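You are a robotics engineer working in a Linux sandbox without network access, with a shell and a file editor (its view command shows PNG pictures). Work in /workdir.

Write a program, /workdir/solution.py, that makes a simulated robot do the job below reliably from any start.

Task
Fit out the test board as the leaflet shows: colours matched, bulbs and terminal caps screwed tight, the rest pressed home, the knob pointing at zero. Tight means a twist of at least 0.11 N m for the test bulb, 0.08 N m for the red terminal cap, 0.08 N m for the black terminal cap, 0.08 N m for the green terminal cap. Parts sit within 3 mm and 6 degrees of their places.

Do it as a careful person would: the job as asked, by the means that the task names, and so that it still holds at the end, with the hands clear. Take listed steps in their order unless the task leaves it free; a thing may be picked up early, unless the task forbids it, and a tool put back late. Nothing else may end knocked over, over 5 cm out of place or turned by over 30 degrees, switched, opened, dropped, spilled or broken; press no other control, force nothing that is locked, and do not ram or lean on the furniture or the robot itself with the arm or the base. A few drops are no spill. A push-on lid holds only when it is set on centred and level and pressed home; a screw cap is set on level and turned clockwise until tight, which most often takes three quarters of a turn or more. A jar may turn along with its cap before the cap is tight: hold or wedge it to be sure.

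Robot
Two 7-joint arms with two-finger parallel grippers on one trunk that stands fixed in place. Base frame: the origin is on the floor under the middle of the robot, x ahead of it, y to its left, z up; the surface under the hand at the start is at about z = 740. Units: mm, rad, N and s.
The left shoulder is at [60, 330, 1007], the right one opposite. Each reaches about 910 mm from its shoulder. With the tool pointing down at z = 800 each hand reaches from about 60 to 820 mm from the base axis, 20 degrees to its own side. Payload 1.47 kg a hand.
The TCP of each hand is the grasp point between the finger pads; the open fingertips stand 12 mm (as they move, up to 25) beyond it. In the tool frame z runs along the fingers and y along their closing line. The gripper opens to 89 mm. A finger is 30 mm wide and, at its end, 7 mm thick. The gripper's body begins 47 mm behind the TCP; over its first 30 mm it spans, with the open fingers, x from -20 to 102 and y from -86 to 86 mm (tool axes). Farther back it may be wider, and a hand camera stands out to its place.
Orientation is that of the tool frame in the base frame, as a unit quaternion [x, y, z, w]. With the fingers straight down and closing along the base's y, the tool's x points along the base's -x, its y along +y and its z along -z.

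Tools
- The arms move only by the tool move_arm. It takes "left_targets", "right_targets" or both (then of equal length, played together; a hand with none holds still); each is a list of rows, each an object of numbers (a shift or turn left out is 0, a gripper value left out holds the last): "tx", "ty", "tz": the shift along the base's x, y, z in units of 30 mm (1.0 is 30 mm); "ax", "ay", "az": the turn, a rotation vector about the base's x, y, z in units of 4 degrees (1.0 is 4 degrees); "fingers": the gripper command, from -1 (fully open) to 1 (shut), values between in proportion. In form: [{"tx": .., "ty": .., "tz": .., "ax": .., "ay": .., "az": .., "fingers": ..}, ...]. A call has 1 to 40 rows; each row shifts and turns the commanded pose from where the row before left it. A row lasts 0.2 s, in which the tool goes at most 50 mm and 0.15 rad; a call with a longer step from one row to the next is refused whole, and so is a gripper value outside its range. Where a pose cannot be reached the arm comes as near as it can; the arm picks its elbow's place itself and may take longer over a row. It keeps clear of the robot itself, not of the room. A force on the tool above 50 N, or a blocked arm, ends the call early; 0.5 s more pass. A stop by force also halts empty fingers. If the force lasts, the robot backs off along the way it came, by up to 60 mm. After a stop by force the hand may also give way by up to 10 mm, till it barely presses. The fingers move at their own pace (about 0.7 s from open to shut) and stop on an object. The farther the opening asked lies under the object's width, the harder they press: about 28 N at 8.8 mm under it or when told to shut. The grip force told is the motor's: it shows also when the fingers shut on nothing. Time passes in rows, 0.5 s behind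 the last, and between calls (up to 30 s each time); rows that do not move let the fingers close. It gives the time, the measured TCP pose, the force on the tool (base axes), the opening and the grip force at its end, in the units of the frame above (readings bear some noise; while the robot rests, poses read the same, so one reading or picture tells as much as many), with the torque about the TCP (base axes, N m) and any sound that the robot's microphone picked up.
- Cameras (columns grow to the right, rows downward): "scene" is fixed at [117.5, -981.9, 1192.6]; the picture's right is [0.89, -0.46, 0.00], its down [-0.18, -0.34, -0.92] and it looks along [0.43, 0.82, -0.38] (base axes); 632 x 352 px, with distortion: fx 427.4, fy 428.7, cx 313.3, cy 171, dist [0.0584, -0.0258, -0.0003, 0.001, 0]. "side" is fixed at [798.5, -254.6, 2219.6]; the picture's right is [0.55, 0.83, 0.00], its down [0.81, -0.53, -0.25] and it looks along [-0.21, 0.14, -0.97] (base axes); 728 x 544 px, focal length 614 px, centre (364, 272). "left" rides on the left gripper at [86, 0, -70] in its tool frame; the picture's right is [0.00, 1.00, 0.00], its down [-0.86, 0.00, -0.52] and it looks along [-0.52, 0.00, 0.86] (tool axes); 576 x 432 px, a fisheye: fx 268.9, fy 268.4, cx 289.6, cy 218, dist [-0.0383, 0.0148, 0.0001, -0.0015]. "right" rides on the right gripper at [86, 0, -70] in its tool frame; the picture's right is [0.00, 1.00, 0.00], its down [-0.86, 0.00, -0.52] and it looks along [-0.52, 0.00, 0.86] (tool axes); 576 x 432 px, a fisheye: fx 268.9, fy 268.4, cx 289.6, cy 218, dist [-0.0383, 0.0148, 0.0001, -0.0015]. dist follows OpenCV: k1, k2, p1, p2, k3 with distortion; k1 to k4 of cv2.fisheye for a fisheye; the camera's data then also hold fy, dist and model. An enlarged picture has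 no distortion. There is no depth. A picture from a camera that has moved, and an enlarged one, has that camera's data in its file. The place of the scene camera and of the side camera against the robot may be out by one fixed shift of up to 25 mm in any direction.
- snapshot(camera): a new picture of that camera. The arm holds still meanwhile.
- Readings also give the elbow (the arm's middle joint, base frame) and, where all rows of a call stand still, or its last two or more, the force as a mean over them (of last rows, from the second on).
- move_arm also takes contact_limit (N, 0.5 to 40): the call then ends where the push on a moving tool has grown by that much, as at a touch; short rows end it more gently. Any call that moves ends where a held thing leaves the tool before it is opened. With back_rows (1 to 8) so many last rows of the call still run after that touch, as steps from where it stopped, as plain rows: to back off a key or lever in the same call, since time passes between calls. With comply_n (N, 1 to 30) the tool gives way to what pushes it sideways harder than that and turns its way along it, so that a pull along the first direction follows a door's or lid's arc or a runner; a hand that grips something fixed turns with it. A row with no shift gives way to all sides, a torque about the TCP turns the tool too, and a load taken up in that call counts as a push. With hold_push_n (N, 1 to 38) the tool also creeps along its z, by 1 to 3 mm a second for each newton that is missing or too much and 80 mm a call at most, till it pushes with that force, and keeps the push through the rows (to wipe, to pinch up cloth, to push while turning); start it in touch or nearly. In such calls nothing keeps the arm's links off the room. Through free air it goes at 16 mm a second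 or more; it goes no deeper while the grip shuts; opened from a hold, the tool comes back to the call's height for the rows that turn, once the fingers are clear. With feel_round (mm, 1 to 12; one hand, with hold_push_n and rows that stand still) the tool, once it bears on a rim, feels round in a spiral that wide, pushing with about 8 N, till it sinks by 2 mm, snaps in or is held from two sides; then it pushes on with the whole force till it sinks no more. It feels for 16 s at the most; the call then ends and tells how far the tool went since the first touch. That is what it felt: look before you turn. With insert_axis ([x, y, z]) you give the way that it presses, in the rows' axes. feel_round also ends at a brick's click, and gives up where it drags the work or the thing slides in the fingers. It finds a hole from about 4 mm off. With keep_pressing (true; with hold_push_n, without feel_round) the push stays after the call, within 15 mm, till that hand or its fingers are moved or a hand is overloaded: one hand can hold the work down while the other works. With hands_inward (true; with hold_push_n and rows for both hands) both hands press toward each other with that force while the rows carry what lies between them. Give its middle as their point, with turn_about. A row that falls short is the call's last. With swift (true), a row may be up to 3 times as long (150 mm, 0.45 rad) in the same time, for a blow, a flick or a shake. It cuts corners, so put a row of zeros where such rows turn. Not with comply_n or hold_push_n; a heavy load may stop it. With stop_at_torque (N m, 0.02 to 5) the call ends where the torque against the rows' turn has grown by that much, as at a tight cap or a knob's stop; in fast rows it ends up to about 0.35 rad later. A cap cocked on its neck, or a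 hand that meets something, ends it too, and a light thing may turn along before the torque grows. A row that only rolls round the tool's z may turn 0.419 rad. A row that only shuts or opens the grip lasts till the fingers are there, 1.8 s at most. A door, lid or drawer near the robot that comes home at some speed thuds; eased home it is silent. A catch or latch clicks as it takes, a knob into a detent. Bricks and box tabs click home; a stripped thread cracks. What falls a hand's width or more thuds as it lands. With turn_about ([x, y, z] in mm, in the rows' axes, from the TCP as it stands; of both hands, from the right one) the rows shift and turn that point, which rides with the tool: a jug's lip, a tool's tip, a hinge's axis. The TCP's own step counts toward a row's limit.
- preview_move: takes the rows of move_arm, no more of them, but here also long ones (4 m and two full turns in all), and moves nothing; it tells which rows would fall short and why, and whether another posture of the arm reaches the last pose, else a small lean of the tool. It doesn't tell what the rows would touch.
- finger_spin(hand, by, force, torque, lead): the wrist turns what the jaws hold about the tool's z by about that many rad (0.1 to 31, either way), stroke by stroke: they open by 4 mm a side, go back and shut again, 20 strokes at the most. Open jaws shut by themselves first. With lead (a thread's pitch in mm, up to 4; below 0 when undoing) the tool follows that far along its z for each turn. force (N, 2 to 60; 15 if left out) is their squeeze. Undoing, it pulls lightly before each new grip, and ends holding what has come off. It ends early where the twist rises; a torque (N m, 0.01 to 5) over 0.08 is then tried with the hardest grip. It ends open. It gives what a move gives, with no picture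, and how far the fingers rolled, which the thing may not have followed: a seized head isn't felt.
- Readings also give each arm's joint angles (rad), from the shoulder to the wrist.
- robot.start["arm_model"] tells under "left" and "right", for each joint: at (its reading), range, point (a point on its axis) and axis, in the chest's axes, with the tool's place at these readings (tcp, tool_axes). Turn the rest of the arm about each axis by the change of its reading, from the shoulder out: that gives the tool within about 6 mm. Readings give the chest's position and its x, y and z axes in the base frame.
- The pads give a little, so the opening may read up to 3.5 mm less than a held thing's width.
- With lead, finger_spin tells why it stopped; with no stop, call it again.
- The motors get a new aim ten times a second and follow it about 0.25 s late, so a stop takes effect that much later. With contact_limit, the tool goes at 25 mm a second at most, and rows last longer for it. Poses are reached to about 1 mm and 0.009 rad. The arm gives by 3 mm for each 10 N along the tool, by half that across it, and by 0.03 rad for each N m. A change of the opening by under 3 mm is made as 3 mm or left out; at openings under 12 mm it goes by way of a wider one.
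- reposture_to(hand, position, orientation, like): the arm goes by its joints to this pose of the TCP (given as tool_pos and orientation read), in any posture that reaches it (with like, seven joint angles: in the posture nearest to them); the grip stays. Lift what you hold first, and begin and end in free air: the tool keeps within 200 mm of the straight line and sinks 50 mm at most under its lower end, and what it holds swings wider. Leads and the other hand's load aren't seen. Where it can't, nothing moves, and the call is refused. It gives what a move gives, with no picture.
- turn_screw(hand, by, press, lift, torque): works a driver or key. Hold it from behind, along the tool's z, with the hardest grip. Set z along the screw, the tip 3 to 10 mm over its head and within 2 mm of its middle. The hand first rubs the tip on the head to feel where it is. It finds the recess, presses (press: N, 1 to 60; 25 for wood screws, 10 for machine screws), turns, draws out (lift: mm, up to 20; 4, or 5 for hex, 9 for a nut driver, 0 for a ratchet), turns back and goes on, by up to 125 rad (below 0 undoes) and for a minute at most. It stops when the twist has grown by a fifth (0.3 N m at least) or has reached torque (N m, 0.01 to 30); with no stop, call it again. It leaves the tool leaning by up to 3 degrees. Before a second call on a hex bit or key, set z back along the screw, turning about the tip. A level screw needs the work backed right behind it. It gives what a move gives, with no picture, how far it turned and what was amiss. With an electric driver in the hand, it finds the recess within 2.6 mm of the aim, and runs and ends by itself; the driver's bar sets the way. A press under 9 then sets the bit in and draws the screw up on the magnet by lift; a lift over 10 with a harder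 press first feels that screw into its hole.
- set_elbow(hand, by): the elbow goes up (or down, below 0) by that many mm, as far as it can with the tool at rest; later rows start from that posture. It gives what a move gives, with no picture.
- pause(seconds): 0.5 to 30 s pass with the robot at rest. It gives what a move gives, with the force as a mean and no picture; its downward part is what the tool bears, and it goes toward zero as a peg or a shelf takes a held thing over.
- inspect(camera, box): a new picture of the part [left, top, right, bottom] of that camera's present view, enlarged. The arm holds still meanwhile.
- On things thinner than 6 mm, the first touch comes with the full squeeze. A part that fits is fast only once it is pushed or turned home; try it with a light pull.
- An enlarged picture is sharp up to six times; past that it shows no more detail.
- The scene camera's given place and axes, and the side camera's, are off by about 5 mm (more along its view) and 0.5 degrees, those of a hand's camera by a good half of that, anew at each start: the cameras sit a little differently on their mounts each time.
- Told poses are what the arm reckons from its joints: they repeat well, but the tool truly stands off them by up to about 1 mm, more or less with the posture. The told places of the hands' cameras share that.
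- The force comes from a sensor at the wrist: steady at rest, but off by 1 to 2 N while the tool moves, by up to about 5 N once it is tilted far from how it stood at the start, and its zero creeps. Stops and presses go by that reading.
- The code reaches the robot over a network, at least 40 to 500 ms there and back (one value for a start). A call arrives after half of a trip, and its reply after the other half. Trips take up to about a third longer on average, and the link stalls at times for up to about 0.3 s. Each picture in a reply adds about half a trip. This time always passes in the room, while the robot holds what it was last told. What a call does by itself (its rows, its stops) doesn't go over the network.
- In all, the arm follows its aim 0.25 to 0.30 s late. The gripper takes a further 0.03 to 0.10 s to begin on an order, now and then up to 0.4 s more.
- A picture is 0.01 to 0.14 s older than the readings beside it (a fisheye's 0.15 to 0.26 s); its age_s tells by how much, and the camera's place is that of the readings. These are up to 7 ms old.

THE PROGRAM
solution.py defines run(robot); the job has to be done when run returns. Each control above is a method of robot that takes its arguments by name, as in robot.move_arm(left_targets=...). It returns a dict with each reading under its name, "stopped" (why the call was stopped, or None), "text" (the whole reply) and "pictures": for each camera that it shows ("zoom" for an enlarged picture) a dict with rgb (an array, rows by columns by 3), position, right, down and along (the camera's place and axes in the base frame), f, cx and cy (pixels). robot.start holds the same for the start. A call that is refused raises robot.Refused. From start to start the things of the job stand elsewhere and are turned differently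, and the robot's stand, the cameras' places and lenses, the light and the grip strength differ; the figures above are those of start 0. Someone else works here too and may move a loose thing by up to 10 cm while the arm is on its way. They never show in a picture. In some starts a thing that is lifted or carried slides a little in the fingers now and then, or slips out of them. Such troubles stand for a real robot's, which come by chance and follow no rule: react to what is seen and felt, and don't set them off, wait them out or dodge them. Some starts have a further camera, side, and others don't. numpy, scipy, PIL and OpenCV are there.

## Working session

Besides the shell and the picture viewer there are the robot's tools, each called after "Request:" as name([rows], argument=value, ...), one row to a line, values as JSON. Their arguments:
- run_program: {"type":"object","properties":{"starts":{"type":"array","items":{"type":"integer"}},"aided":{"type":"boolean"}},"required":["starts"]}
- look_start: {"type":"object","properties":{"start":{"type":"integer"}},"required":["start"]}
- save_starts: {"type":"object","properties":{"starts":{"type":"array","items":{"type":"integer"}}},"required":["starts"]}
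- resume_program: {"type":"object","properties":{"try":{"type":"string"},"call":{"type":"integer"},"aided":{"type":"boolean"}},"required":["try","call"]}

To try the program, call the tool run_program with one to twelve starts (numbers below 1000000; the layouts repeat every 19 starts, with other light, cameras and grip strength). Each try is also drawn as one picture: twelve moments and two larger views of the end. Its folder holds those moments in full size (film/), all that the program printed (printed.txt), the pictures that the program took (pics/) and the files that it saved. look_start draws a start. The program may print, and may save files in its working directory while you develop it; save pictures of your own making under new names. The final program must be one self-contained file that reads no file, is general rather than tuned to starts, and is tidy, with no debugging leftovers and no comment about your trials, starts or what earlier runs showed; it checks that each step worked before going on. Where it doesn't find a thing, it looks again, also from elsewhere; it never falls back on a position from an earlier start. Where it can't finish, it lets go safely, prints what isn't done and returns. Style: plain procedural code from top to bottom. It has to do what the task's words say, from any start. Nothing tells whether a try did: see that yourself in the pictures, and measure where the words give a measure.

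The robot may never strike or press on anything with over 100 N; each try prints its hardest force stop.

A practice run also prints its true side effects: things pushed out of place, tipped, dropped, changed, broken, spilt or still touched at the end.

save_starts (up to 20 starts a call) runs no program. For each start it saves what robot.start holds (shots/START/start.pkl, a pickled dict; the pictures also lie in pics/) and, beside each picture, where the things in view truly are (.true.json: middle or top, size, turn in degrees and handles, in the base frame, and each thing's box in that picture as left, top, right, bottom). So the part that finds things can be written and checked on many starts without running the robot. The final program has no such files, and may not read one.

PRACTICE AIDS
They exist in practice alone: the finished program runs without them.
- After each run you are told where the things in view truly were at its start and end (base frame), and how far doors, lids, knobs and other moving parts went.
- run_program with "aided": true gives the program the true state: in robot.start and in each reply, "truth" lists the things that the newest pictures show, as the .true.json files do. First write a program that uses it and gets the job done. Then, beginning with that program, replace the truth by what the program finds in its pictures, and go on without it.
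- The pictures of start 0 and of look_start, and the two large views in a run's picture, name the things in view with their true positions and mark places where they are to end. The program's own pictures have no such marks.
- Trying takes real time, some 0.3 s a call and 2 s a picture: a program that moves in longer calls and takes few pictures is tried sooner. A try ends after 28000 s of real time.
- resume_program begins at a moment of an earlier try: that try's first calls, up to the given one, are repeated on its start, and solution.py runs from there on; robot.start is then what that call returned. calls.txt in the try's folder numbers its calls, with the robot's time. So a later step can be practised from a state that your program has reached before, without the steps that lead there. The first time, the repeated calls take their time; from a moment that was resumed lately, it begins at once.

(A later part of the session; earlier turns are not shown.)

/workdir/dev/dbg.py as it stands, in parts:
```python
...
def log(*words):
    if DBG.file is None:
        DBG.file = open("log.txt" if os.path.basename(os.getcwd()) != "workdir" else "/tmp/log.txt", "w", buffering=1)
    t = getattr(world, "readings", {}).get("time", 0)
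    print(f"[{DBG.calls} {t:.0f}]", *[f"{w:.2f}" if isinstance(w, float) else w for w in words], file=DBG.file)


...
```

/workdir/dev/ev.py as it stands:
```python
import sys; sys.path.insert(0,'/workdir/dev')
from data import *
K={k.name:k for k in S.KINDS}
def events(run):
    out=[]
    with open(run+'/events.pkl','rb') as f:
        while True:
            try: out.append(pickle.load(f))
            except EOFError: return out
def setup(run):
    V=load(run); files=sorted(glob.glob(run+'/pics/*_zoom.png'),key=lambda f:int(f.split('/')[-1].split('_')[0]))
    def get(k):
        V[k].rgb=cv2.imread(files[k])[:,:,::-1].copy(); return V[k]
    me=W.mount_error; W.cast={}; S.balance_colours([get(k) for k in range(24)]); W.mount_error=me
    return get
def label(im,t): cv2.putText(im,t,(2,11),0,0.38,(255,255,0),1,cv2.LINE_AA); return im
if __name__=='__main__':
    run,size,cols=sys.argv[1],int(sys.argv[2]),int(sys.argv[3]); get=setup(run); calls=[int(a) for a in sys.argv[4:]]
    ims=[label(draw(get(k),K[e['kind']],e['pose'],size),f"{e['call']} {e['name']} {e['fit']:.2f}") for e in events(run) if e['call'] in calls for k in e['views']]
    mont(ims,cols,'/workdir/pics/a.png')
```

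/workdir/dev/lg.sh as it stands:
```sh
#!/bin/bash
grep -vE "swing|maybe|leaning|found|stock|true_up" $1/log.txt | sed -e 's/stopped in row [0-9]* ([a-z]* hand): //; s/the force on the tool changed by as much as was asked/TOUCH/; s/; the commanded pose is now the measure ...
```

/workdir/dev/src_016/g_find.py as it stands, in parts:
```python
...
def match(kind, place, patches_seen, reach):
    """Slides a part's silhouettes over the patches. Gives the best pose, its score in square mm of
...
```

View /workdir/pics/a.png

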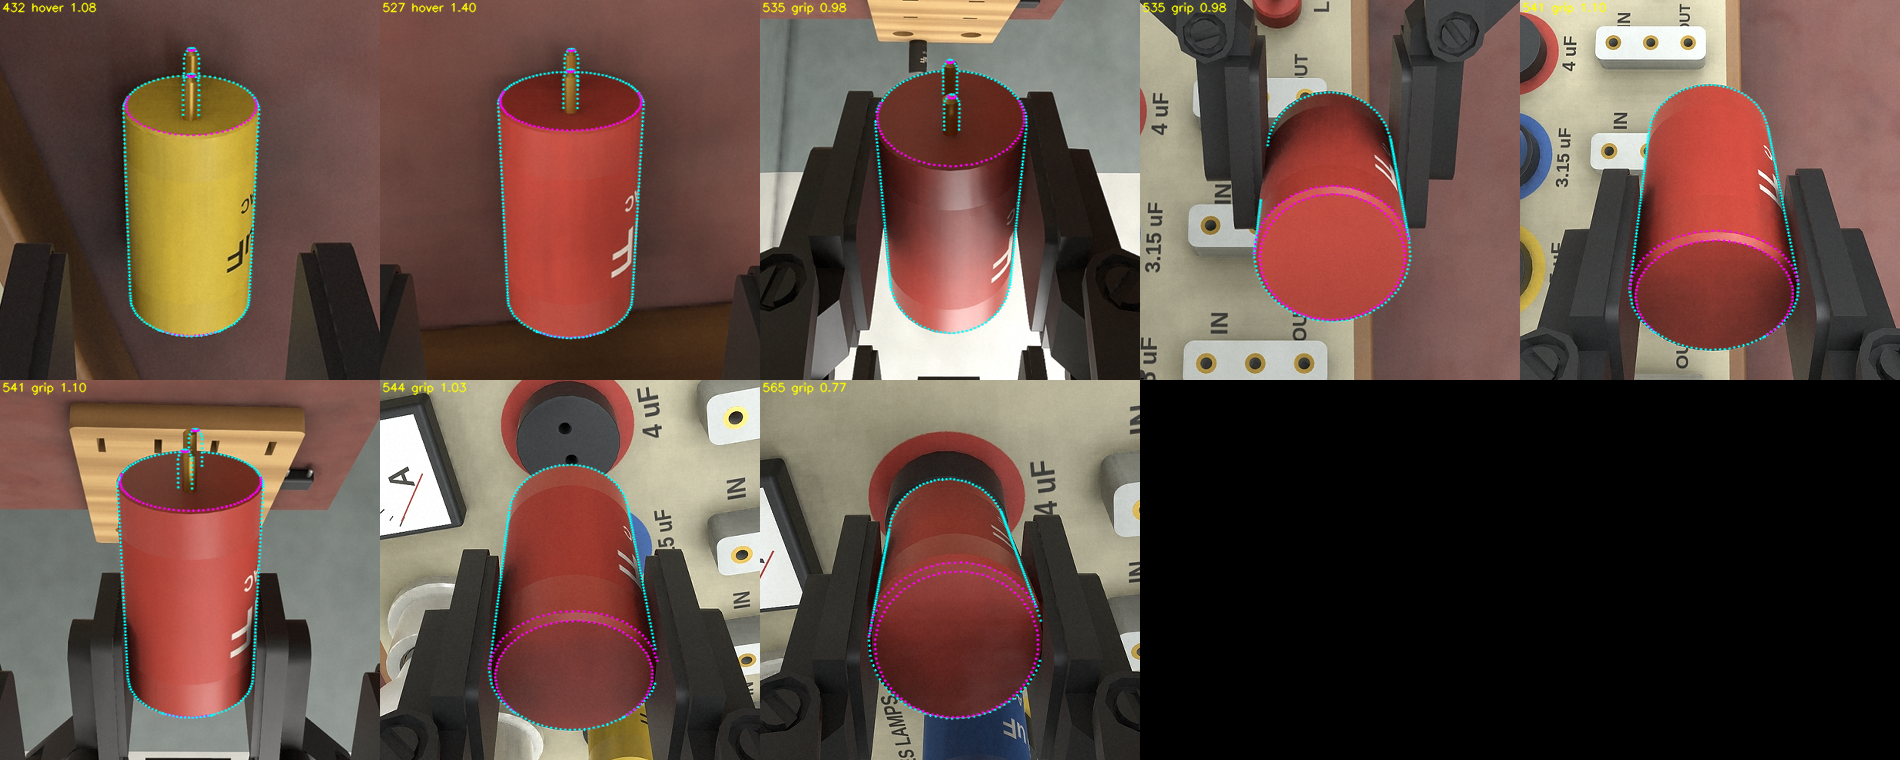

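```bash
cd /workdir && bash dev/lg.sh runs/016_start31 | awk -F'[][ ]' '($2>=71 && $2<=240)' | cut -c1-150 | head -150
```

```text
[72 132] table 346.00 1048.00 -554.00 646.00 leaflet [ 820.62 -196. 822.57 220. ] racks [array([567., 381., 282., 162.]), array([ 656., -285., 76., 12
[72 132] pins [ 4.96 -4.56] -4
[72 132] pins [-2.3 3.9] 10
[72 132] pins [ 4.79 -4.5 ] -4
[72 132] pins [-3.93 -1.93] -44
[72 132] pins [ 7.22 -3.3 ] -4
[72 132] pins [-3.43 7.21] -4
[72 132] pins [ 7.38 -3.31] -2
[72 132] pins [ 5.87 -2.68] -82
[72 132] pins [-2.84 5.87] 8
[72 132] pins [ 5.93 -2.6 ] 6
[72 132] pins [ 3.97 -2.75] 2
[72 132] pins [-2.46 4.37] 2
[72 132] pins [ 4.07 -2.76] 2
[72 132] PICK fuse right side [ 620.54 -416.55 751.93] cost 12.06 z [ 0.28 0.1 -0.95] w 54.00 72.00
[75 165] hover fuse fit 0.97 1.33 moved [-0.31 -0.09 0. ] [ 0. -0. 0.27]
[76 170] right {cl5} [ 626.7 -414.2 768.5] F [0.0, -0.4, 0.3] w 71.80 
[78 175] PASS fuse right side
[83 184] grip fuse right 2 fit 0.75 foot moved [-0.87 0.39 -1.05] turned [-0.02 1.03 0.05] 
[84 191] left {cl5} [430.2 25.4 940.1] F [-0.4, -1.4, 0.2] w 60.00 
[89 196] grip fuse left 2 fit 1.00 foot moved [0.08 1.47 0.29] turned [-0.61 0.08 0.13] 
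[89 196] SET fuse left [647.96 -44.56 789.86] cost 0.86
[93 205] grip fuse left 1 fit 0.87 foot moved [-0.32 -2.13 5.18] turned [ 0.97 -0.18 0.18] SLID
[94 209] left {cl5} [647.8 -43.2 845.5] F [-0.4, -0.7, -0.2] w 42.20 
[94 209] over [ 0.18 0.79 15.43]
[95 210] sink 2.50 [-0.12 -0.11 14.93] F [0. 0.4 0. ] []
[96 212] sink 2.50 [ 0.18 0.19 13.83] F [0.5 1.7 2.2] []
[97 213] sink 4.00 [-0.32 0.49 12.13] F [2.6 0.7 4.3] []
[98 215] sink 4.00 [0.08 0.39 9.63] F [0.6 0.3 5.9] []
[99 216] sink 4.00 [-0.22 0.49 8.73] F [-0.2 1.1 10.1] []
[100 218] sink 4.00 [-0.32 0.69 8.13] F [ 0. 1.7 13. ] []
[101 220] left {} [647.2 -43.2 831.3] F [2.4, -1.5, 11.3] w 42.20 heard: snap
[101 220] sink 4.00 [-0.42 0.79 3.73] F [ 2.8 -0.8 11.5] ['snap']
[102 221] eased [-0.12 0.49 3.93] F [-0.9 1.3 1. ] ['snap']
[106 229] left {cl4} [647.6 -44.6 840.8] F [-0.7, 0.0, 0.9] w 0.00 TOUCH
[106 229] touch at 2.19 ['snap']
[107 231] SETBACK the fuse is not fast in its seat
[115 245] PICK fuse right side [ 492.39 -435.4 752.09] cost 15.76 z [-0.31 -0.01 -0.95] w 54.00 72.00
[118 254] hover fuse fit 1.07 1.38 moved [-1. 0.65 0.12] [-0.05 0.1 0.06]
[119 260] right {cl5} [ 483.6 -435.1 768.5] F [0.4, 0.2, -0.3] w 70.70 
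[121 264] PASS fuse right side
[126 272] grip fuse right 2 fit 0.75 foot moved [ 0.16 0.42 -0.22] turned [-0.17 1. 0.04] 
[127 278] left {cl5} [430.2 25. 938.8] F [-0.6, -0.8, 0.0] w 59.70 
[132 284] grip fuse left 2 fit 1.00 foot moved [0.25 1.25 0.23] turned [-0.25 -0.25 -0.23] 
[132 284] SET fuse left [647.96 -44.56 789.86] cost 0.88
[136 293] grip fuse left 1 fit 0.70 foot moved [-0.59 -0.52 -0.12] turned [ 0.31 -1.01 -0.1 ] 
[137 296] left {cl5} [649.1 -43.7 862.6] F [-0.9, -0.1, 1.0] w 42.20 TOUCH
[137 296] over [ 0.09 0.72 37.72]
[138 297] sink 2.50 [-0.11 -0.98 40.22] F [0.2 0.3 2. ] []
[139 299] sink 4.00 [-0.41 -0.78 40.22] F [ 1.6 -0.9 6. ] []
[140 300] sink 4.00 [-0.61 -0.58 40.32] F [ 2. -0.7 10.2] []
[141 302] sink 4.00 [-0.61 -0.58 40.32] F [ 0.5 0.2 15.1] []
[142 303] sink 4.00 [-0.41 -0.48 40.22] F [ 0.8 -0.7 18.6] []
[143 305] sink 4.00 [-0.21 -0.48 39.52] F [ 0.7 -0.4 22.3] []
[144 306] sink 3.14 [-0.21 -0.38 39.42] F [-0.1 0.3 25.8] []
[145 308] eased [-1.21 -0.48 39.52] F [-0.2 -0.7 0.1] []
[146 326] left {push10, feel2} [647.8 -44.8 861.6] F [2.4, -0.8, 5.7] w 42.20 went: [-0.2, 0.2, -0.2]
[146 326] felt [-1.21 -0.38 36.72] []
[147 327] sink 2.50 [-0.4 -0.4 39.32] F [-0.7 1.1 3.9] []
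[148 329] sink 4.00 [-0.8 0. 39.42] F [ 2.3 -1. 6.9] []
[149 330] sink 4.00 [-0.8 -0.1 39.32] F [-1.4 1.1 12.5] []
[150 332] sink 4.00 [-1.1 0.2 39.42] F [ 0.6 -0.7 16.3] []
[151 333] sink 4.00 [-1.3 0.3 39.32] F [ 0.4 -0.1 20.2] []
[152 335] sink 4.00 [-1.6 0.5 39.32] F [ 0.3 0.3 24.2] []
[153 336] eased [-2.5 0. 39.32] F [-0.1 0.3 0.7] []
[154 336] grip fuse left 1 fit 0.83 foot moved [ 0.22 -0.19 -0.81] turned [-0.05 0.42 0.27] 
[156 341] SETBACK the fuse did not go in
[164 353] grip fuse left 2 fit 1.00 foot moved [-2.39 0.42 0.53] turned [-0.26 -3.01 0.14] SLID
[164 353] SET fuse left [647.96 -44.56 789.86] cost 0.73
[168 362] grip fuse left 1 fit 0.71 foot moved [ 0.49 -0.6 -0.46] turned [0.24 0.68 0.06] 
[169 365] left {cl5} [649.2 -44. 862.9] F [-0.6, -0.3, 0.9] w 42.20 TOUCH
[169 365] over [-0.01 0.3 37.42]
[170 366] sink 2.50 [ 0.09 0.2 39.92] F [-1.1 0.4 2.4] []
[171 368] sink 4.00 [-0.01 0.3 39.92] F [0.8 0.1 5.5] []
[172 369] sink 4.00 [-0.21 0.6 40.02] F [ 1.4 -0.8 9.3] []
[173 371] sink 4.00 [-0.21 0.6 40.02] F [-0.2 -0.1 14.1] []
[174 372] sink 4.00 [-0.31 0.7 40.02] F [-0.3 0.3 18.5] []
[175 374] sink 4.00 [-0.31 0.8 39.62] F [ 1. 0.1 22.2] []
[176 376] sink 3.23 [-0.31 0.7 39.52] F [-1.1 1.2 25.8] []
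[177 377] eased [-0.21 0.4 39.82] F [-0.5 -0.7 0.4] []
[178 394] left {push10, feel2} [649.3 -44.2 862.5] F [2.0, 0.0, 7.2] w 42.20 went: [0.1, -0.1, -0.3]
[178 394] felt [ 0.09 0.1 37.02] []
[179 396] sink 2.50 [-0.3 -0.3 39.52] F [-2.1 0.1 2. ] []
[180 398] sink 4.00 [-0.4 -0.1 39.52] F [ 1. -0.7 5. ] []
[181 399] sink 4.00 [-0.6 -0.1 39.52] F [ 0.8 -0.2 9.9] []
[182 401] sink 4.00 [-0.9 0.3 39.52] F [ 0.7 -0.9 14.1] []
[183 402] sink 4.00 [-1. 0.4 39.32] F [-2.6 1.2 20.3] []
[184 404] sink 4.00 [-1.2 0.6 39.32] F [ 0.3 0.1 22.5] []
[185 405] sink 2.98 [-1.1 0.6 39.32] F [-0.8 1. 26. ] []
[186 407] eased [-1.2 0. 39.32] F [ 0.3 -1. -0.9] []
[187 407] grip fuse left 1 fit 0.85 foot moved [-0.01 -1. -0.16] turned [-0.06 0.1 0.42] 
[189 411] SETBACK the fuse did not go in
[195 420] grip fuse left 2 fit 1.00 foot moved [ 0.15 0.51 -0.44] turned [-0.77 0.13 -0.08] 
[195 420] SET fuse left [647.96 -44.56 789.86] cost 0.67
[199 430] grip fuse left 1 fit 0.73 foot moved [-0.62 -0.56 1.76] turned [ 0.34 -1. -0.2 ] 
[200 432] left {cl5} [649.3 -44.1 865.1] F [-0.4, -0.8, 0.8] w 42.20 TOUCH
[200 432] over [ 0.21 0.18 40.05]
[201 434] sink 2.50 [ 0.31 -0.12 42.55] F [-0.2 1. 2.4] []
[202 435] sink 4.00 [ 0.01 0.08 42.65] F [1.3 0.1 5.7] []
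[203 437] sink 4.00 [ 0.11 0.38 42.55] F [ 0.1 0.4 10.9] []
[204 438] sink 4.00 [-0.19 0.48 42.65] F [ 1.2 0.1 14.2] []
[205 440] sink 4.00 [-0.09 0.48 42.65] F [-0.2 0.9 18.6] []
[206 441] sink 4.00 [ 0.01 0.68 41.95] F [ 2.2 -0.8 21.7] []
[207 443] sink 3.66 [ 0.01 0.58 41.85] F [-0.2 1.5 25.7] []
[208 444] eased [ 0.61 0.08 42.35] F [0.5 0.1 0.3] []
[209 462] left {push10, feel2} [649.7 -45.1 864.5] F [2.5, -1.6, 7.3] w 42.20 went: [-0.2, -0.5, -0.3]
[209 462] felt [ 0.61 -0.82 39.45] []
[210 463] sink 2.50 [-0.2 -0.1 41.95] F [-2.1 0.2 2.4] []
[211 465] sink 4.00 [-0.3 0.2 41.95] F [ 1.2 -0.8 5.9] []
[212 466] sink 4.00 [-0.8 0.3 41.95] F [ 1. -0.5 10.2] []
[213 468] sink 4.00 [-1. 0.4 41.95] F [-0.6 0.8 15. ] []
[214 470] sink 4.00 [-1.1 0.6 41.85] F [-1.8 0.6 18.7] []
[215 471] sink 4.00 [-1.3 0.9 41.55] F [-1.3 0.6 22.6] []
[216 473] sink 2.89 [-1.4 1. 40.55] F [ 0.3 0.5 24.1] []
[217 474] eased [-2.5 1.4 40.65] F [-1.3 -0.1 -0.6] []
[218 474] grip fuse left 1 fit 0.81 foot moved [-0.83 -0.29 -0.03] turned [-0.05 -1.33 0.56] 
[220 479] SETBACK the fuse did not go in
[220 479] PASS fuse left axial
[226 488] grip fuse left 2 fit 1.00 foot moved [-1.28 -0.44 2.5 ] turned [ 0.45 -1.05 0.04] SLID
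[227 494] right {cl5} [429.9 -18. 921. ] F [0.4, -0.8, 0.4] w 70.70 
[232 500] grip fuse right 2 fit 0.68 foot moved [0.16 0.22 0.02] turned [ 0.3 0.4 -0. ] 
[233 500] grip fuse right 1 fit 0.54 foot moved [-0.14 0.08 0.06] turned [ 0.2 0.17 -0.19] 
[233 500] PUT fuse right [ 422.85 -176.94 753.54] z [ 0.15 -0.26 -0.95]
[235 506] grip fuse right 1 fit 1.26 foot moved [-0.32 -0.01 0.2 ] turned [ 0.24 -0.81 -0.18] 
[236 511] right {cl4} [ 423.2 -176.8 772.6] F [0.0, -0.8, 0.7] w 54.00 TOUCH
[238 514] PICK fuse left side [ 420. -172. 751.69] cost 11.87 z [ 0.15 -0.27 -0.95] w 54.00 72.00
```

```bash
cd /workdir && cat > dev/st.py <<'E'
"""per insertion summary: python3 dev/st.py RUN... [kind]"""
import re,sys
runs=[a for a in sys.argv[1:] if a.startswith('runs')]; kinds=[a for a in sys.argv[1:] if not a.startswith('runs')]
num=lambda s:[float(x) for x in re.findall(r'-?\d+\.?\d*(?:e-?\d+)?',s)]
out=[]
for run in runs:
    cur=None
    for l in open(run+'/log.txt'):
        m=re.match(r'\[(\d+) \d+\]\s+(.*)',l)
        if not m: continue
        c,t=m.groups()
        if t.startswith('SET '):
            w=re.match(r'SET (.*) (left|right)',t); cur=[w[1],f"{run[-2:].strip('t')}@{c}",w[2][0]]; out.append(cur)
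        elif cur is None: continue
        elif t.startswith('sink'):
            v=num(t); cur.append(f"{v[3]-2.5 if 'T' not in ''.join(cur[3:]) else v[3]-3:.1f}:{v[6]:.0f}"+('*' if 'snap' in t else ''))
        elif t.startswith('felt'): v=num(t); cur.append(f"FELT({v[0]:.1f},{v[1]:.1f},{v[2]:.1f})"+('*' if 'snap' in t else ''))
        elif t.startswith('touch at'): cur.append(f"T{num(t)[0]:.1f}")
        elif t.startswith('grip') and 'SLID' in t: v=num(t); cur.append(f"slid({v[2]:.1f},{v[3]:.1f},{v[4]:.1f};{v[6]:.0f})")
        elif 'finger_spin' in t: cur.append('spin'+re.search(r'rolled: ([\d.]+)',t)[1][:4]+('!' if 'rose to the torque' in t else ''))
        elif t.startswith('seated'): v=num(t); cur.append(f"S({v[1]:.1f},{v[2]:.1f},{v[3]:.1f};{max(map(abs,v[4:6])):.0f},{v[6]:.0f})"); cur=None
        elif t.startswith('SETBACK'): cur.append('FAIL'); cur=None
for o in sorted(out,key=lambda o:o[0].split()[-1]):
    if not kinds or any(k in o[0] for k in kinds): print(' '.join(o[1:] if kinds else o)[:230])
E
python3 dev/st.py runs/016_start* capacitor; grep -h true_up runs/016_start*/log.txt | awk 'NR%2==0' | cut -c1-200
```

```text
20@301 r 9.8:-0 8.0:2 6.6:5 6.3:9 4.4:11 3.9:16 -0.1:14* T-1.2 S(-0.4,0.4,0.7;0,0)
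20@351 r 9.8:0 8.8:4 8.2:5 6.6:8 6.3:13 5.2:15 4.8:21 4.2:24 3.8:26 T2.5 2.5:4 2.3:10 2.3:13 2.5:18 2.3:22 -1.2:22* S(0.6,-0.5,1.8;1,-0)
20@411 r 9.4:0 8.8:2 6.7:5 6.2:9 4.5:12 4.0:16 -0.3:15* T-1.2 S(-0.1,0.1,1.1;0,-0)
20@446 r 9.7:0 8.4:4 6.8:6 6.3:11 4.8:14 4.2:18 3.6:22 -0.3:20* T-1.2 S(-0.1,0.1,0.8;0,-0)
23@303 l 9.8:1 9.7:6 9.6:10 9.1:15 7.0:17 7.0:24 6.9:26 FELT(-0.7,0.1,7.0) 6.5:2 4.2:4 0.2:3* T-0.0 S(-0.4,0.3,1.1;0,-0)
23@358 l 9.6:6 9.6:4 9.6:12 9.6:17 9.6:22 9.6:27 FELT(-2.0,0.6,9.4) 8.9:4 8.9:9 8.9:15 8.9:20 8.9:25 FAIL
23@383 l 9.6:0 9.2:3 9.4:9 9.4:14 9.2:20 8.8:24 FELT(-0.1,-0.1,9.0) 8.5:5 8.4:9 8.4:15 8.4:21 8.4:26 FAIL
23@407 l 9.7:-0 9.2:4 9.3:8 7.2:10 7.2:17 7.1:22 2.2:17 0.7:24* T-0.2 S(-0.1,-0.7,2.0;0,0)
23@457 r 9.9:-0 9.3:3 7.5:5 6.6:8 6.4:13 4.7:15 0.6:14* T0.7 S(-0.1,0.2,1.4;0,-0)
23@495 r 9.8:0 8.9:3 7.6:6 7.2:10 6.8:14 5.2:16 4.8:20 4.2:24 0.5:21* T0.7 S(0.1,0.3,1.2;0,-0)
25@245 r 9.9:0 8.4:2 7.3:5 6.9:10 5.4:14 4.9:18 4.1:22 0.2:20* T-0.1 S(0.1,0.4,0.7;0,0)
25@294 l 9.9:1 9.8:5 8.3:6 7.5:12 7.5:18 4.0:17 1.2:19* T-0.1 S(0.2,-0.3,3.1;1,0)
25@329 r 9.3:-0 8.4:2 6.9:6 6.5:11 4.7:15 4.2:20 0.0:18* T-0.1 S(0.0,0.1,0.8;0,0)
25@364 l 9.7:1 9.0:4 7.9:6 7.4:11 5.9:15 5.5:19 4.6:24 4.5:26 T3.6 3.6:4 3.6:10 3.5:14 3.5:20 3.3:24 -0.4:24* S(0.0,-0.3,1.6;0,-0)
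26@279 l 9.6:2 9.6:5 7.3:8 7.1:15 7.0:21 1.2:14* T0.4 S(-0.2,-0.1,1.1;0,0)
26@312 l 9.6:0 7.8:2 6.8:6 5.7:10 4.6:14 0.7:14* T0.1 S(-0.1,-0.5,2.5;0,-0)
26@359 l 9.7:0 9.4:4 9.4:8 7.3:11 7.2:18 7.1:23 7.0:25 FELT(-0.8,0.6,7.1) 6.6:6 6.7:10 6.5:14 6.4:20 -0.0:14* T1.4 S(-0.3,-0.2,2.4;2,-0)
26@401 r 9.7:0 8.9:3 7.7:5 6.7:8 6.7:13 5.0:16 4.4:19 0.3:18* T-0.1 S(0.1,0.1,0.7;0,-0)
28@430 l 10.0:-0 8.4:2 7.6:5 6.6:9 6.2:13 5.1:15 4.6:20 4.2:23 3.8:26 T3.5 3.7:4 3.5:7 3.5:12 3.4:15 3.4:20 3.3:25 -0.2:25* S(-0.3,-0.2,1.8;1,0)
28@477 r 9.8:0 9.7:4 8.3:6 7.2:10 7.2:16 5.3:17 4.7:22 0.7:18* T-0.2 S(0.0,0.0,1.2;0,-0)
29@257 l 10.0:2 8.1:5 7.0:12 5.4:14 1.2:13* T0.2 S(-0.1,-0.5,0.6;0,0)
29@290 r 10.4:3 10.4:8 10.4:14 10.3:20 10.3:25 FELT(-0.5,1.3,6.1) 5.6:4 5.4:9 4.6:14 0.7:12* T0.3 S(0.4,0.3,1.0;0,-0)
29@331 r 10.1:2 9.6:7 7.8:11 6.3:15 5.3:19 1.6:18* T0.2 S(0.4,0.3,1.3;0,0)
29@377 l 10.5:0 8.5:3 7.2:6 6.9:10 5.1:13 4.4:19 0.7:18* T0.5 S(-0.5,-0.8,1.0;0,0)
31@766 l 10.0:-0 10.1:4 10.1:10 10.1:16 10.1:21 10.0:26 FELT(1.2,-1.4,5.5) 5.0:5 5.0:9 3.9:14 0.3:13* T1.4 S(0.3,-0.1,1.7;0,-0)
31@820 l 10.4:2 10.4:8 10.4:13 10.3:18 10.3:23 10.2:26 FELT(-1.0,-0.9,7.3) 6.8:4 5.5:6 5.3:10 4.9:16 0.3:13* T1.5 S(0.3,-0.4,1.1;0,-0)
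31@861 r 10.1:-0 9.5:3 7.8:5 7.7:10 6.0:12 5.5:16 1.1:16* T-0.3 S(-0.2,0.4,0.7;0,-0)
31@896 l 10.1:0 9.1:4 7.8:6 7.7:10 5.9:13 3.4:14 1.3:17* T1.6 S(0.5,-0.3,2.2;0,0)
33@461 r 9.9:-0 8.9:2 7.5:5 6.8:11 5.6:14 5.2:19 4.8:22 4.3:25 T4.0 3.8:4 3.7:9 3.7:14 3.6:20 3.5:25 -0.0:24* S(0.3,0.4,1.6;0,-0)
33@505 l 10.3:0 8.9:2 7.5:6 6.8:11 5.6:13 4.9:19 0.8:17* T-0.3 S(0.0,-0.5,1.2;0,0)
33@541 l 9.6:0 9.3:3 9.3:7 9.5:12 9.5:17 9.4:22 9.4:26 FELT(-1.2,-1.4,9.0) 8.5:4 8.5:8 8.1:12 7.8:15 6.8:18 4.8:20 2.3:21 -0.1:22 -2.4:25 slid(-14.8,-0.3,-7.5;-17) T8.2 7.9:4 7.8:9 7.7:14 7.6:18 7.5:22 7.4:28 7.3:36 7.3:38 FAIL
[72 115] true_up 13 231 0.15 [ 624.59 -104.58  771.49] [-0.04 -0.32  3.15  1.45  0.07 -0.12 -0.31 -0.22  2.51 -3.7  -0.05 -0.01  0.  ] 0.87
[71 103] true_up 10 197 0.22 [574.72  94.65 771.35] [-0.1  -2.73  0.58  4.48 -0.05  0.11 -0.28 -0.57  0.57 -5.47 -0.13  0.21  0.12] 2.17
[78 123] true_up 12 222 0.21 [474.58 -54.28 771.77] [ 0.01 -1.1   1.   -2.54  0.4   0.18 -0.41 -0.59  1.4  -0.41  0.04  0.23  0.3 ] 1.03
[71 134] true_up 10 198 0.11 [575.17  95.24 771.77] [ 0.02 -0.83  1.81 -5.17 -0.1   0.13 -0.02 -3.14 -1.34  1.85  0.06 -0.1  -0.13] 0.45
[72 122] true_up 13 228 0.12 [ 624.87 -105.47  771.74] [ 0.02  3.25 -4.64  4.28 -0.37  0.09  0.41  0.77  2.41 -4.93  0.01 -0.3  -0.09] 0.80
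[73 119] true_up 12 221 0.19 [425.5  -55.21 772.  ] [ 0.05  0.62  1.19 -0.05 -0.3  -0.18  0.14 -1.08  0.38 -1.54 -0.12  0.06 -0.01] 1.08
[72 132] true_up 11 204 0.20 [575.94  45.43 771.86] [ 0.01 -1.71 -1.38  8.45 -0.02  0.41 -0.11 -1.45 -1.82  4.94  0.02  0.19 -0.01] 1.78
[70 105] true_up 12 218 0.17 [524.87 -55.14 771.75] [-0.07 -2.15  1.71 -5.28 -0.08  0.01  0.09 -0.99  0.49  2.39 -0.02 -0.14 -0.11] 1.13
```

```bash
cd /workdir && for n in 20 23 25 26 28 29 31 33; do grep -E "PICK|pins|hover|grip .* 2 fit|SET " runs/016_start$n/log.txt | awk -v n=$n '/PICK/{on=($0~/capacitor/); if(on) printf "\n%s %s %s:",n,$1,$4} on&&/pins/{p=$0; sub(/.*pins/,"",p)} on&&/hover/{printf " H%s",p} on&&/grip/{printf " G%s",p} on&&/SET /{printf " SET"}' | tr -s ' ' | grep SET | cut -c1-220; done; python3 dev/ev.py runs/016_start23 380 5 $(grep "grip yellow capacitor.* 2 fit" runs/016_start23/log.txt | awk -F'[][ ]' '{print $2}'); grep "grip yellow" runs/016_start23/log.txt
```

```text
20 [282 black: H [2.02 0.22] 6 G [ 7.26 -0.99] -2 G [ 4.13 -1.8 ] 0 SET
20 [334 yellow: H [3.54 0.67] 14 G [ 8.87 -1.34] -4 G [ 6.96 -1.81] 2 SET
20 [395 blue: H [2.84 0.2 ] 4 G [ 8.58 -1.43] 2 G [ 5.73 -1.57] 2 SET
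20 [429 red: H [3.14 0.16] 0 G [ 6.19 -1.34] 0 G [ 4.48 -1.56] 0 SET
23 [285 black: H [1.93 0.27] 70 G [ 6.78 -1.03] 0 G [ 2.58 -1.95] 4 SET
23 [341 yellow: H [1.68 0.57] -18 G [ 6.97 -1.42] -2 G [ 1.23 -1.29] 12 SET G [ 1.56 -1.16] -4 SET G [ 1.47 -1.26] -2 SET
23 [441 blue: H [3.26 0.26] 0 G [ 8.77 -1.51] -2 G [ 5.72 -1.31] 2 SET
23 [476 red: H [3.34 0.09] 2 G [ 8.43 -1.37] 0 G [ 5.02 -1.48] 0 SET
25 [227 black: H [2.69 0.44] 0 G [ 8.61 -1.28] 0 G [ 4.31 -2.21] 0 SET
25 [278 yellow: H [2.07 0.67] 4 G [ 8.71 -1.22] -4 G [ 2.22 -1.23] 4 SET
25 [313 blue: H [4.2 0.32] -2 G [ 9.51 -1.41] 0 G [ 6.9 -1.45] 0 SET
25 [348 red: H [3.15 0.24] -2 G [ 9.85 -1.51] 0 G [ 4.74 -1.71] 0 SET
26 [261 black: H [2.62 0.47] -2 G [ 8.5 -0.98] 0 G [ 2.88 -1.46] -2 SET
26 [296 yellow: H [1.53 0.36] -2 G [ 7.96 -1.39] 2 G [ 1.61 -1.41] 0 SET
26 [342 blue: H [3.74 0.29] -2 G [ 8.69 -1.57] -2 G [ 3.15 -1.67] 2 SET
26 [384 red: H [3.83 0.13] -2 G [ 8.52 -1.35] 8 G [ 4.94 -1.75] 0 SET
28 [413 blue: H [3.86 0.37] 0 G [ 8.34 -1.66] 0 G [ 5.25 -1.44] 0 SET
28 [460 red: H [3.95 0.04] 0 G [ 8.32 -1.23] 0 G [ 4.22 -1.5 ] -2 SET
29 [240 black: H [2.89 0.98] -2 G [ 9.25 -0.78] 0 G [ 2.08 -1.68] 2 SET
29 [274 yellow: H [1.76 0.6 ] 6 G [ 6.87 -1.37] -2 G [ 4.59 -1.2 ] 2 SET
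29 [313 blue: H [3.81 0.21] 4 G [ 9.1 -1.59] 2 G [ 6.27 -0.66] 2 SET
29 [361 red: H [3.67 0.19] 0 G [ 8.65 -1.38] 0 G [ 3.08 -1.41] 0 SET
31 [747 black: H [2.97 0.41] 16 G [ 9.16 -1.22] 0 G [ 3.23 -2.07] 0 SET
31 [802 yellow: H [3.14 0.38] 4 G [ 6.13 -1.36] -2 G [ 5.07 -1.34] -2 SET
31 [844 blue: H [3.74 0.19] 4 G [ 8.59 -1.46] 0 G [ 5.01 -1.5 ] 0 SET
31 [880 red: H [3.57 0.07] -8 G [ 7.83 -1.32] 0 G [ 3.13 -1.37] -2 SET
33 [444 yellow: H [3.15 0.49] -10 G [ 8.23 -1.6 ] 6 G [ 9.04 -0.76] -2 SET
33 [489 blue: H [4.03 0.31] 4 G [ 9.35 -1.56] 0 G [ 4.17 -0.89] 0 SET
33 [524 red: H [3.79 0.32] 2 G [ 8.58 -1.48] -2 G [ 2.92 -0.46] 12 SET
[334 756]   grip yellow capacitor left 1 fit 1.06 foot moved [ 0.23 -0.32  0.01] turned [0.01 0.72 0.06] 
[338 764]   grip yellow capacitor left 1 fit 1.04 foot moved [ 0.17 -0.25 -0.56] turned [-0.09  0.48 -0.08] 
[352 793]   grip yellow capacitor right 2 fit 0.69 foot moved [-0.79 -0.24 -1.62] turned [ 2.08  0.75 -0.12] 
[358 803]   grip yellow capacitor left 2 fit 0.80 foot moved [-0.06 -0.58 -0.14] turned [  0.09  -0.36 -12.12] 
[360 806]   grip yellow capacitor left 1 fit 1.02 foot moved [-0.32  0.6  -0.62] turned [-0.26 -0.43 -0.05] 
[376 844]   grip yellow capacitor left 1 fit 1.12 foot moved [ 0.84  0.29 -0.56] turned [0.22 0.82 0.01] 
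[383 852]   grip yellow capacitor left 2 fit 0.78 foot moved [ 0.26 -0.4  -0.31] turned [0.11 0.64 4.43] 
[385 855]   grip yellow capacitor left 1 fit 1.12 foot moved [0.25 1.04 0.18] turned [ 0.09 -0.24  0.17] 
[401 892]   grip yellow capacitor left 1 fit 1.08 foot moved [0.31 0.49 0.01] turned [-0.01  0.13  0.01] 
[407 898]   grip yellow capacitor left 2 fit 0.93 foot moved [ 0.25  0.31 -0.1 ] turned [-0.13  0.03  2.2 ] 
[409 901]   grip yellow capacitor left 1 fit 1.11 foot moved [-0.69  0.29 -0.01] turned [ 0.28 -0.4  -0.03] 
```

View /workdir/pics/a.png

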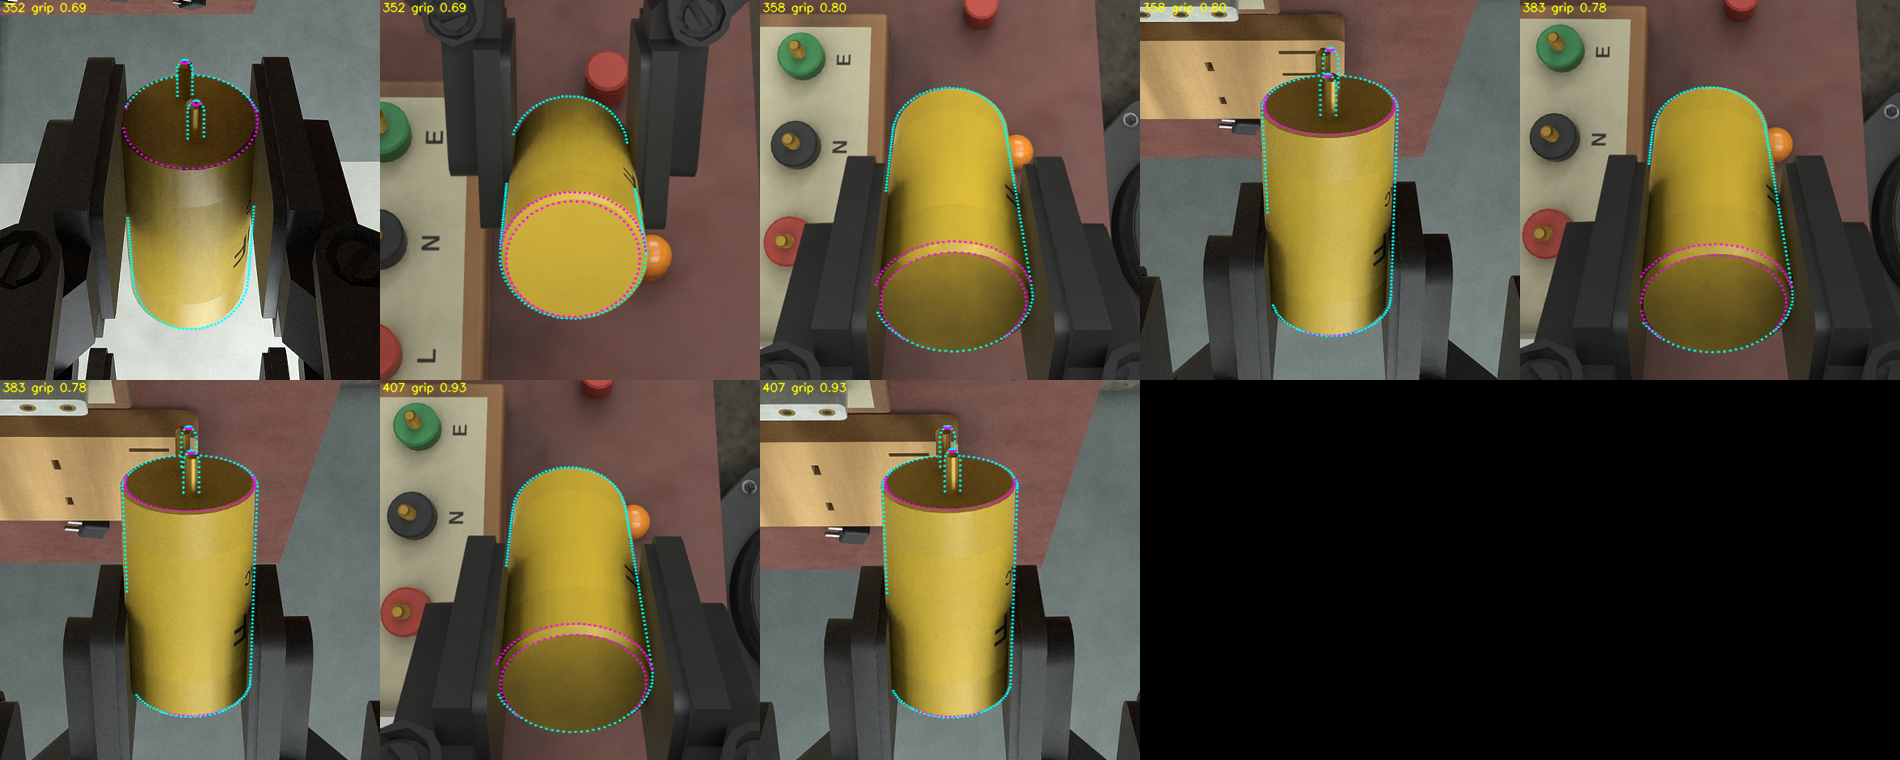

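```bash
cd /workdir && for k in fuse link knob; do echo == $k; python3 dev/st.py runs/016_start* $k | grep -v "^31@\(1[3-9]\|[23]\).. .*FAIL" | cut -c1-170; done
```

```text
== fuse
20@104 r 12.2:0 10.2:0 9.1:2 7.9:4 5.3:7 4.5:11 0.4:10* T-1.1 S(-0.6,0.5,-0.1;0,0)
20@149 r 12.8:0 10.7:0 9.0:3 7.8:5 5.0:6 4.4:11 3.4:14 -0.1:15* T-1.1 S(-0.7,0.3,0.0;0,0)
23@88 l 12.4:0 11.0:2 10.9:6 6.9:6 5.3:10 4.7:13 0.4:12* T-0.1 S(-0.6,-0.1,0.2;0,-0)
23@143 r 13.1:0 10.9:-0 9.7:3 8.6:5 6.1:7 5.3:11 0.8:10* T0.7 S(0.2,0.3,0.2;0,-0)
25@96 r 12.6:0 10.7:0 9.3:3 8.2:6 5.7:8 4.3:13 0.0:12* T-0.2 S(-0.2,0.1,0.2;0,0)
25@145 r 12.3:0 10.4:1 9.2:3 6.3:5 5.2:9 4.2:14 0.2:12* T-0.2 S(-0.2,0.0,-0.1;0,-0)
26@88 l 13.1:0 10.9:1 9.9:4 6.9:4 6.0:8 5.1:12 1.0:10* T0.4 S(-0.6,-0.3,1.1;0,0)
26@140 r 12.9:-0 11.1:0 9.9:3 8.9:4 6.0:8 5.1:12 0.9:10* T0.1 S(-0.3,0.0,0.2;0,0)
28@103 r 12.5:0 11.3:1 9.8:3 7.4:3 6.2:7 5.2:11 1.0:9* T-0.3 S(-0.4,0.0,0.8;0,-0)
28@151 r 11.7:0 10.5:2 8.8:5 6.3:7 5.6:11 1.5:9* T-0.1 S(-0.5,-0.1,0.6;0,0)
29@90 l 12.4:0 11.2:2 10.8:5 6.7:3 5.8:9 5.1:13 0.9:10* T0.5 S(-0.1,-0.4,0.7;0,0)
29@140 l 13.0:0 11.5:1 11.3:4 8.9:5 6.4:7 5.8:10 4.7:14 0.8:12* T0.5 S(-0.5,-0.2,0.3;0,-0)
31@89 l slid(-0.3,-2.1,5.2;-0) 12.4:0 11.3:2 9.6:4 7.1:6 6.2:10 5.6:13 1.2:12* T2.2 FAIL
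31@132 l 37.7:2 37.7:6 37.8:10 37.8:15 37.7:19 37.0:22 36.9:26 FELT(-1.2,-0.4,36.7) 36.3:4 36.4:7 36.3:12 36.4:16 36.3:20 36.3:24 FAIL
31@164 l 37.4:2 37.4:6 37.5:9 37.5:14 37.5:18 37.1:22 37.0:26 FELT(0.1,0.1,37.0) 36.5:2 36.5:5 36.5:10 36.5:14 36.3:20 36.3:22 36.3:26 FAIL
31@195 l 40.0:2 40.1:6 40.0:11 40.1:14 40.1:19 39.5:22 39.4:26 FELT(0.6,-0.8,39.5) 39.0:2 39.0:6 39.0:10 39.0:15 38.9:19 38.5:23 37.5:24 FAIL
31@415 r 11.9:0 10.7:2 9.0:6 7.0:7 5.8:12 1.8:11* T0.3 S(-0.7,0.5,0.5;0,0)
33@102 r 12.8:0 10.7:0 9.9:3 6.6:3 5.4:9 4.8:12 0.6:11* T0.2 S(-0.2,0.0,0.9;0,-0)
33@150 r 12.2:0 10.7:1 8.8:4 6.9:4 5.3:9 4.2:12 0.1:10* T-0.0 S(-0.2,-0.0,0.5;0,-0)
== link
20@483 r 12.6:-0 9.5:-0 7.1:-0 4.4:-0 2.3:-0 0.8:2 0.8:6 0.7:12 0.7:14 T-0.2 -0.4:5 -0.5:9 -0.5:14 -0.5:19 -0.6:24 -1.8:28* S(-0.3,-0.0,-0.9;0,-0)
20@529 r 12.7:0 9.5:0 7.6:0 5.0:0 2.6:0 0.8:2 0.7:7 0.5:12 0.5:13 T-0.3 -0.5:5 -0.5:9 -0.6:14 -1.6:18* S(-0.3,0.1,-0.4;0,-0)
20@588 r 13.3:-0 10.6:1 10.5:4 4.6:1 1.2:-0 0.8:3 0.7:8 0.7:14 T-0.2 -0.4:5 -0.5:10 -0.5:16 -1.4:20* S(-0.2,-0.2,-0.5;0,-0)
20@644 r 12.4:0 9.7:0 7.6:0 4.6:-0 2.2:0 0.9:2 0.8:8 0.7:13 T-0.1 -0.2:5 -0.4:11 -0.5:16 -1.4:19* S(-0.1,-0.1,-0.6;0,0)
23@533 l 12.6:0 9.5:0 7.7:0 5.7:1 2.9:0 2.0:4 1.9:10 1.8:17 T0.9 0.8:6 0.7:12 0.6:18 -0.4:22* S(-0.2,0.0,-0.2;0,0)
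23@574 r 12.1:-0 9.6:0 7.2:-0 4.7:-1 2.2:-0 1.8:3 1.7:7 1.7:11 1.7:13 T1.1 1.3:3 1.2:7 1.1:12 1.0:16 0.9:20 -0.0:24* S(-0.1,0.0,0.0;0,-0)
23@621 r 12.9:0 10.8:2 6.8:1 3.1:0 1.2:0 1.1:3 1.1:7 1.0:12 0.9:14 T1.1 1.1:4 1.0:10 1.0:14 -0.0:18* S(0.0,-0.0,-0.5;0,-0)
23@667 r 12.3:-0 9.2:-0 7.7:0 5.3:0 2.2:-0 1.2:2 1.1:7 1.1:13 T1.4 1.3:5 1.2:10 1.2:14 1.1:20 1.0:25 0.9:30 -0.1:36* S(0.1,-0.0,-0.1;0,-0)
25@411 r 12.8:0 10.6:0 10.6:5 4.9:1 1.3:-0 1.1:3 1.1:9 1.0:14 T0.7 0.6:5 0.5:10 0.4:16 0.3:22 -0.6:27* S(0.0,-0.2,-0.2;0,-0)
25@456 r 13.3:-0 10.8:-0 8.0:0 5.9:0 3.3:-0 1.1:2 1.0:6 0.9:13 T0.6 0.5:6 0.4:12 0.2:17 -0.7:20* S(-0.0,-0.1,-0.4;0,0)
25@498 l 12.7:-0 10.1:-0 7.1:-0 5.1:-0 2.1:0 2.0:4 1.9:9 1.7:15 T0.6 0.5:6 0.4:12 -0.5:16* S(0.1,0.1,0.4;0,0)
25@554 l 12.9:0 11.5:2 6.4:0 4.3:0 1.9:2 1.8:6 1.7:13 T0.9 0.7:6 0.6:12 0.5:17 0.4:22 -0.5:26* S(0.1,0.1,0.3;0,0)
26@454 l 12.7:0 11.4:2 11.4:8 11.3:16 FELT(-0.3,-0.3,1.6) T1.0 0.9:6 0.7:12 -0.4:18* S(-0.1,0.1,0.0;0,-0)
26@491 r 12.7:-0 10.1:0 8.0:0 5.1:-0 3.0:0 1.5:1 1.5:5 1.4:8 1.3:13 T0.8 0.8:4 0.7:8 0.6:13 0.6:17 -0.6:20* S(0.0,-0.0,-0.2;0,0)
26@537 r 13.3:0 10.9:0 8.0:0 6.5:1 3.5:0 1.8:3 1.8:7 1.7:12 T0.8 0.7:4 0.7:9 0.6:13 0.5:18 0.5:23 0.4:27 -0.3:34* S(-0.0,-0.0,0.1;0,0)
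28@554 l 13.4:-0 10.6:0 10.6:5 5.7:1 1.3:0 1.2:3 1.1:8 1.1:14 T0.5 0.5:4 0.4:10 0.4:15 0.3:20 0.2:26 -0.7:30* S(-0.2,0.2,-0.0;0,0)
28@643 l 13.1:0 10.7:0 10.6:4 5.1:1 1.3:0 0.9:3 0.8:8 0.8:12 T0.6 0.6:4 0.5:9 0.4:14 0.3:19 -0.7:23* S(-0.1,0.1,0.4;0,-0)
28@751 l 13.1:0 10.9:0 10.8:4 5.2:0 1.7:0 0.9:3 0.8:8 0.8:12 0.7:13 T0.5 0.4:4 0.2:9 0.1:14 0.0:18 -0.6:21* S(-0.3,0.1,0.3;0,-0)
29@416 l 13.1:0 10.0:0 7.9:0 5.3:0 3.0:-0 1.6:3 1.4:9 0.4:15* T-0.1 S(-0.1,0.0,0.0;0,-0)
29@454 r 13.1:-0 11.8:3 11.6:8 4.2:1 2.0:4 1.8:11 1.8:14 T1.0 0.9:6 0.8:11 0.7:18 0.4:23 -0.3:28* S(0.4,0.1,-0.7;0,-0)
29@522 l 12.3:-0 11.4:2 6.1:-0 3.7:-0 1.5:-0 1.5:5 1.4:10 1.2:16 T1.1 1.0:5 0.9:12 0.9:18 0.8:25 -0.2:29* S(-0.5,0.1,-0.2;0,-0)
29@584 l slid(-2.8,0.0,2.7;-2) 12.8:-0 10.7:0 10.6:6 4.3:0 1.2:-0 0.2:4 0.1:7 0.1:14 T1.1 1.0:6 0.9:12 0.8:18 0.9:24 -0.2:26* S(-0.5,0.1,-0.2;0,0)
31@947 r 13.0:0 12.5:3 12.2:7 2.7:0 2.3:5 2.3:7 2.2:12 T0.6 0.7:4 0.6:8 0.5:13 0.5:18 0.4:22 0.4:26 0.2:30 -0.7:35* S(-0.2,0.1,-0.7;0,-0)
31@1032 l 12.4:0 12.4:5 12.5:9 12.5:16 FELT(-0.6,1.9,1.8) T2.2 2.1:5 2.1:12 2.0:18 1.9:23 0.9:27* S(0.8,0.4,0.7;0,-0)
31@1091 l slid(-0.1,-2.0,-0.2;0) 12.5:0 10.2:0 8.5:1 5.9:1 3.3:1 2.1:3 2.0:9 1.9:15 T2.3 2.2:5 2.1:11 2.1:16 2.0:23 1.8:26 0.9:34* S(0.7,0.6,0.7;0,1)
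31@1144 l 12.4:0 11.9:4 5.5:0 3.5:0 1.8:1 1.7:6 1.6:11 1.6:15 T2.2 2.1:5 2.0:10 1.9:16 1.8:22 2.0:27 1.1:33* S(0.5,0.1,0.8;0,-0)
33@605 l 13.1:0 9.8:0 7.8:0 6.1:0 3.2:1 1.5:4 1.5:8 1.4:16 T0.6 0.5:6 0.4:12 0.3:18 -0.6:23* S(0.0,0.1,0.3;0,-0)
33@651 r 13.3:0 9.9:0 7.9:0 6.0:0 2.9:0 1.2:2 1.2:8 1.1:14 T1.0 0.9:5 0.9:11 0.8:16 0.7:21 0.6:27 -0.5:31* S(0.2,-0.3,0.4;0,-0)
33@831 l 12.1:0 9.3:-0 7.6:-0 5.4:-0 2.4:0 1.3:2 1.3:8 1.2:14 T0.6 0.5:5 0.6:10 0.5:16 0.3:21 -0.5:25* S(-0.0,-0.0,-0.0;0,0)
== knob
20@675 r 11.4:0 8.1:-0 6.4:-0 3.2:-0 1.2:0 0.9:3 0.7:8 T0.1 -0.1:5 -0.2:10 -0.5:15 -1.4:19* S(0.1,-0.0,-0.9;0,0)
23@703 l 11.1:0 7.7:0 6.0:0 2.8:0 0.8:0 0.6:6 0.6:7 0.5:10 T0.5 0.4:5 0.4:9 0.3:15 0.2:20 -0.5:23* S(-0.1,-0.2,-0.2;0,-0)
25@585 r 11.6:-0 9.2:-0 6.9:0 4.5:-0 1.3:0 1.1:5 1.0:13 T1.1 0.9:9 0.7:16 -0.3:23* S(0.2,0.3,-0.2;0,1)
28@839 r 11.2:-0 10.1:4 5.1:1 2.0:0 0.4:2 0.4:8 0.3:10 T0.6 0.5:5 0.4:10 0.3:15 0.2:20 -0.4:25* S(-0.3,-0.2,-0.1;0,0)
29@629 r 11.0:1 8.3:0 6.6:1 3.8:1 1.0:2 0.5:8 0.5:12 T1.0 0.9:7 0.8:13 -0.3:18* S(-0.1,0.0,-0.1;0,-1)
31@1177 r slid(-0.5,0.3,5.2;-0) 11.2:0 9.0:0 6.4:0 4.5:0 1.7:2 1.7:6 1.6:11 slid(-1.6,0.5,1.6;-1) T0.9 0.7:6 0.7:10 0.6:16 0.5:21 0.3:25 -0.4:30* S(-0.5,-0.1,-0.2;0,6)
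33@863 r 11.3:0 8.2:-0 5.8:1 4.8:4 1.0:2 0.2:11 T1.1 1.0:5 0.7:11 -0.3:16* S(0.1,-0.0,-0.2;0,1)
```

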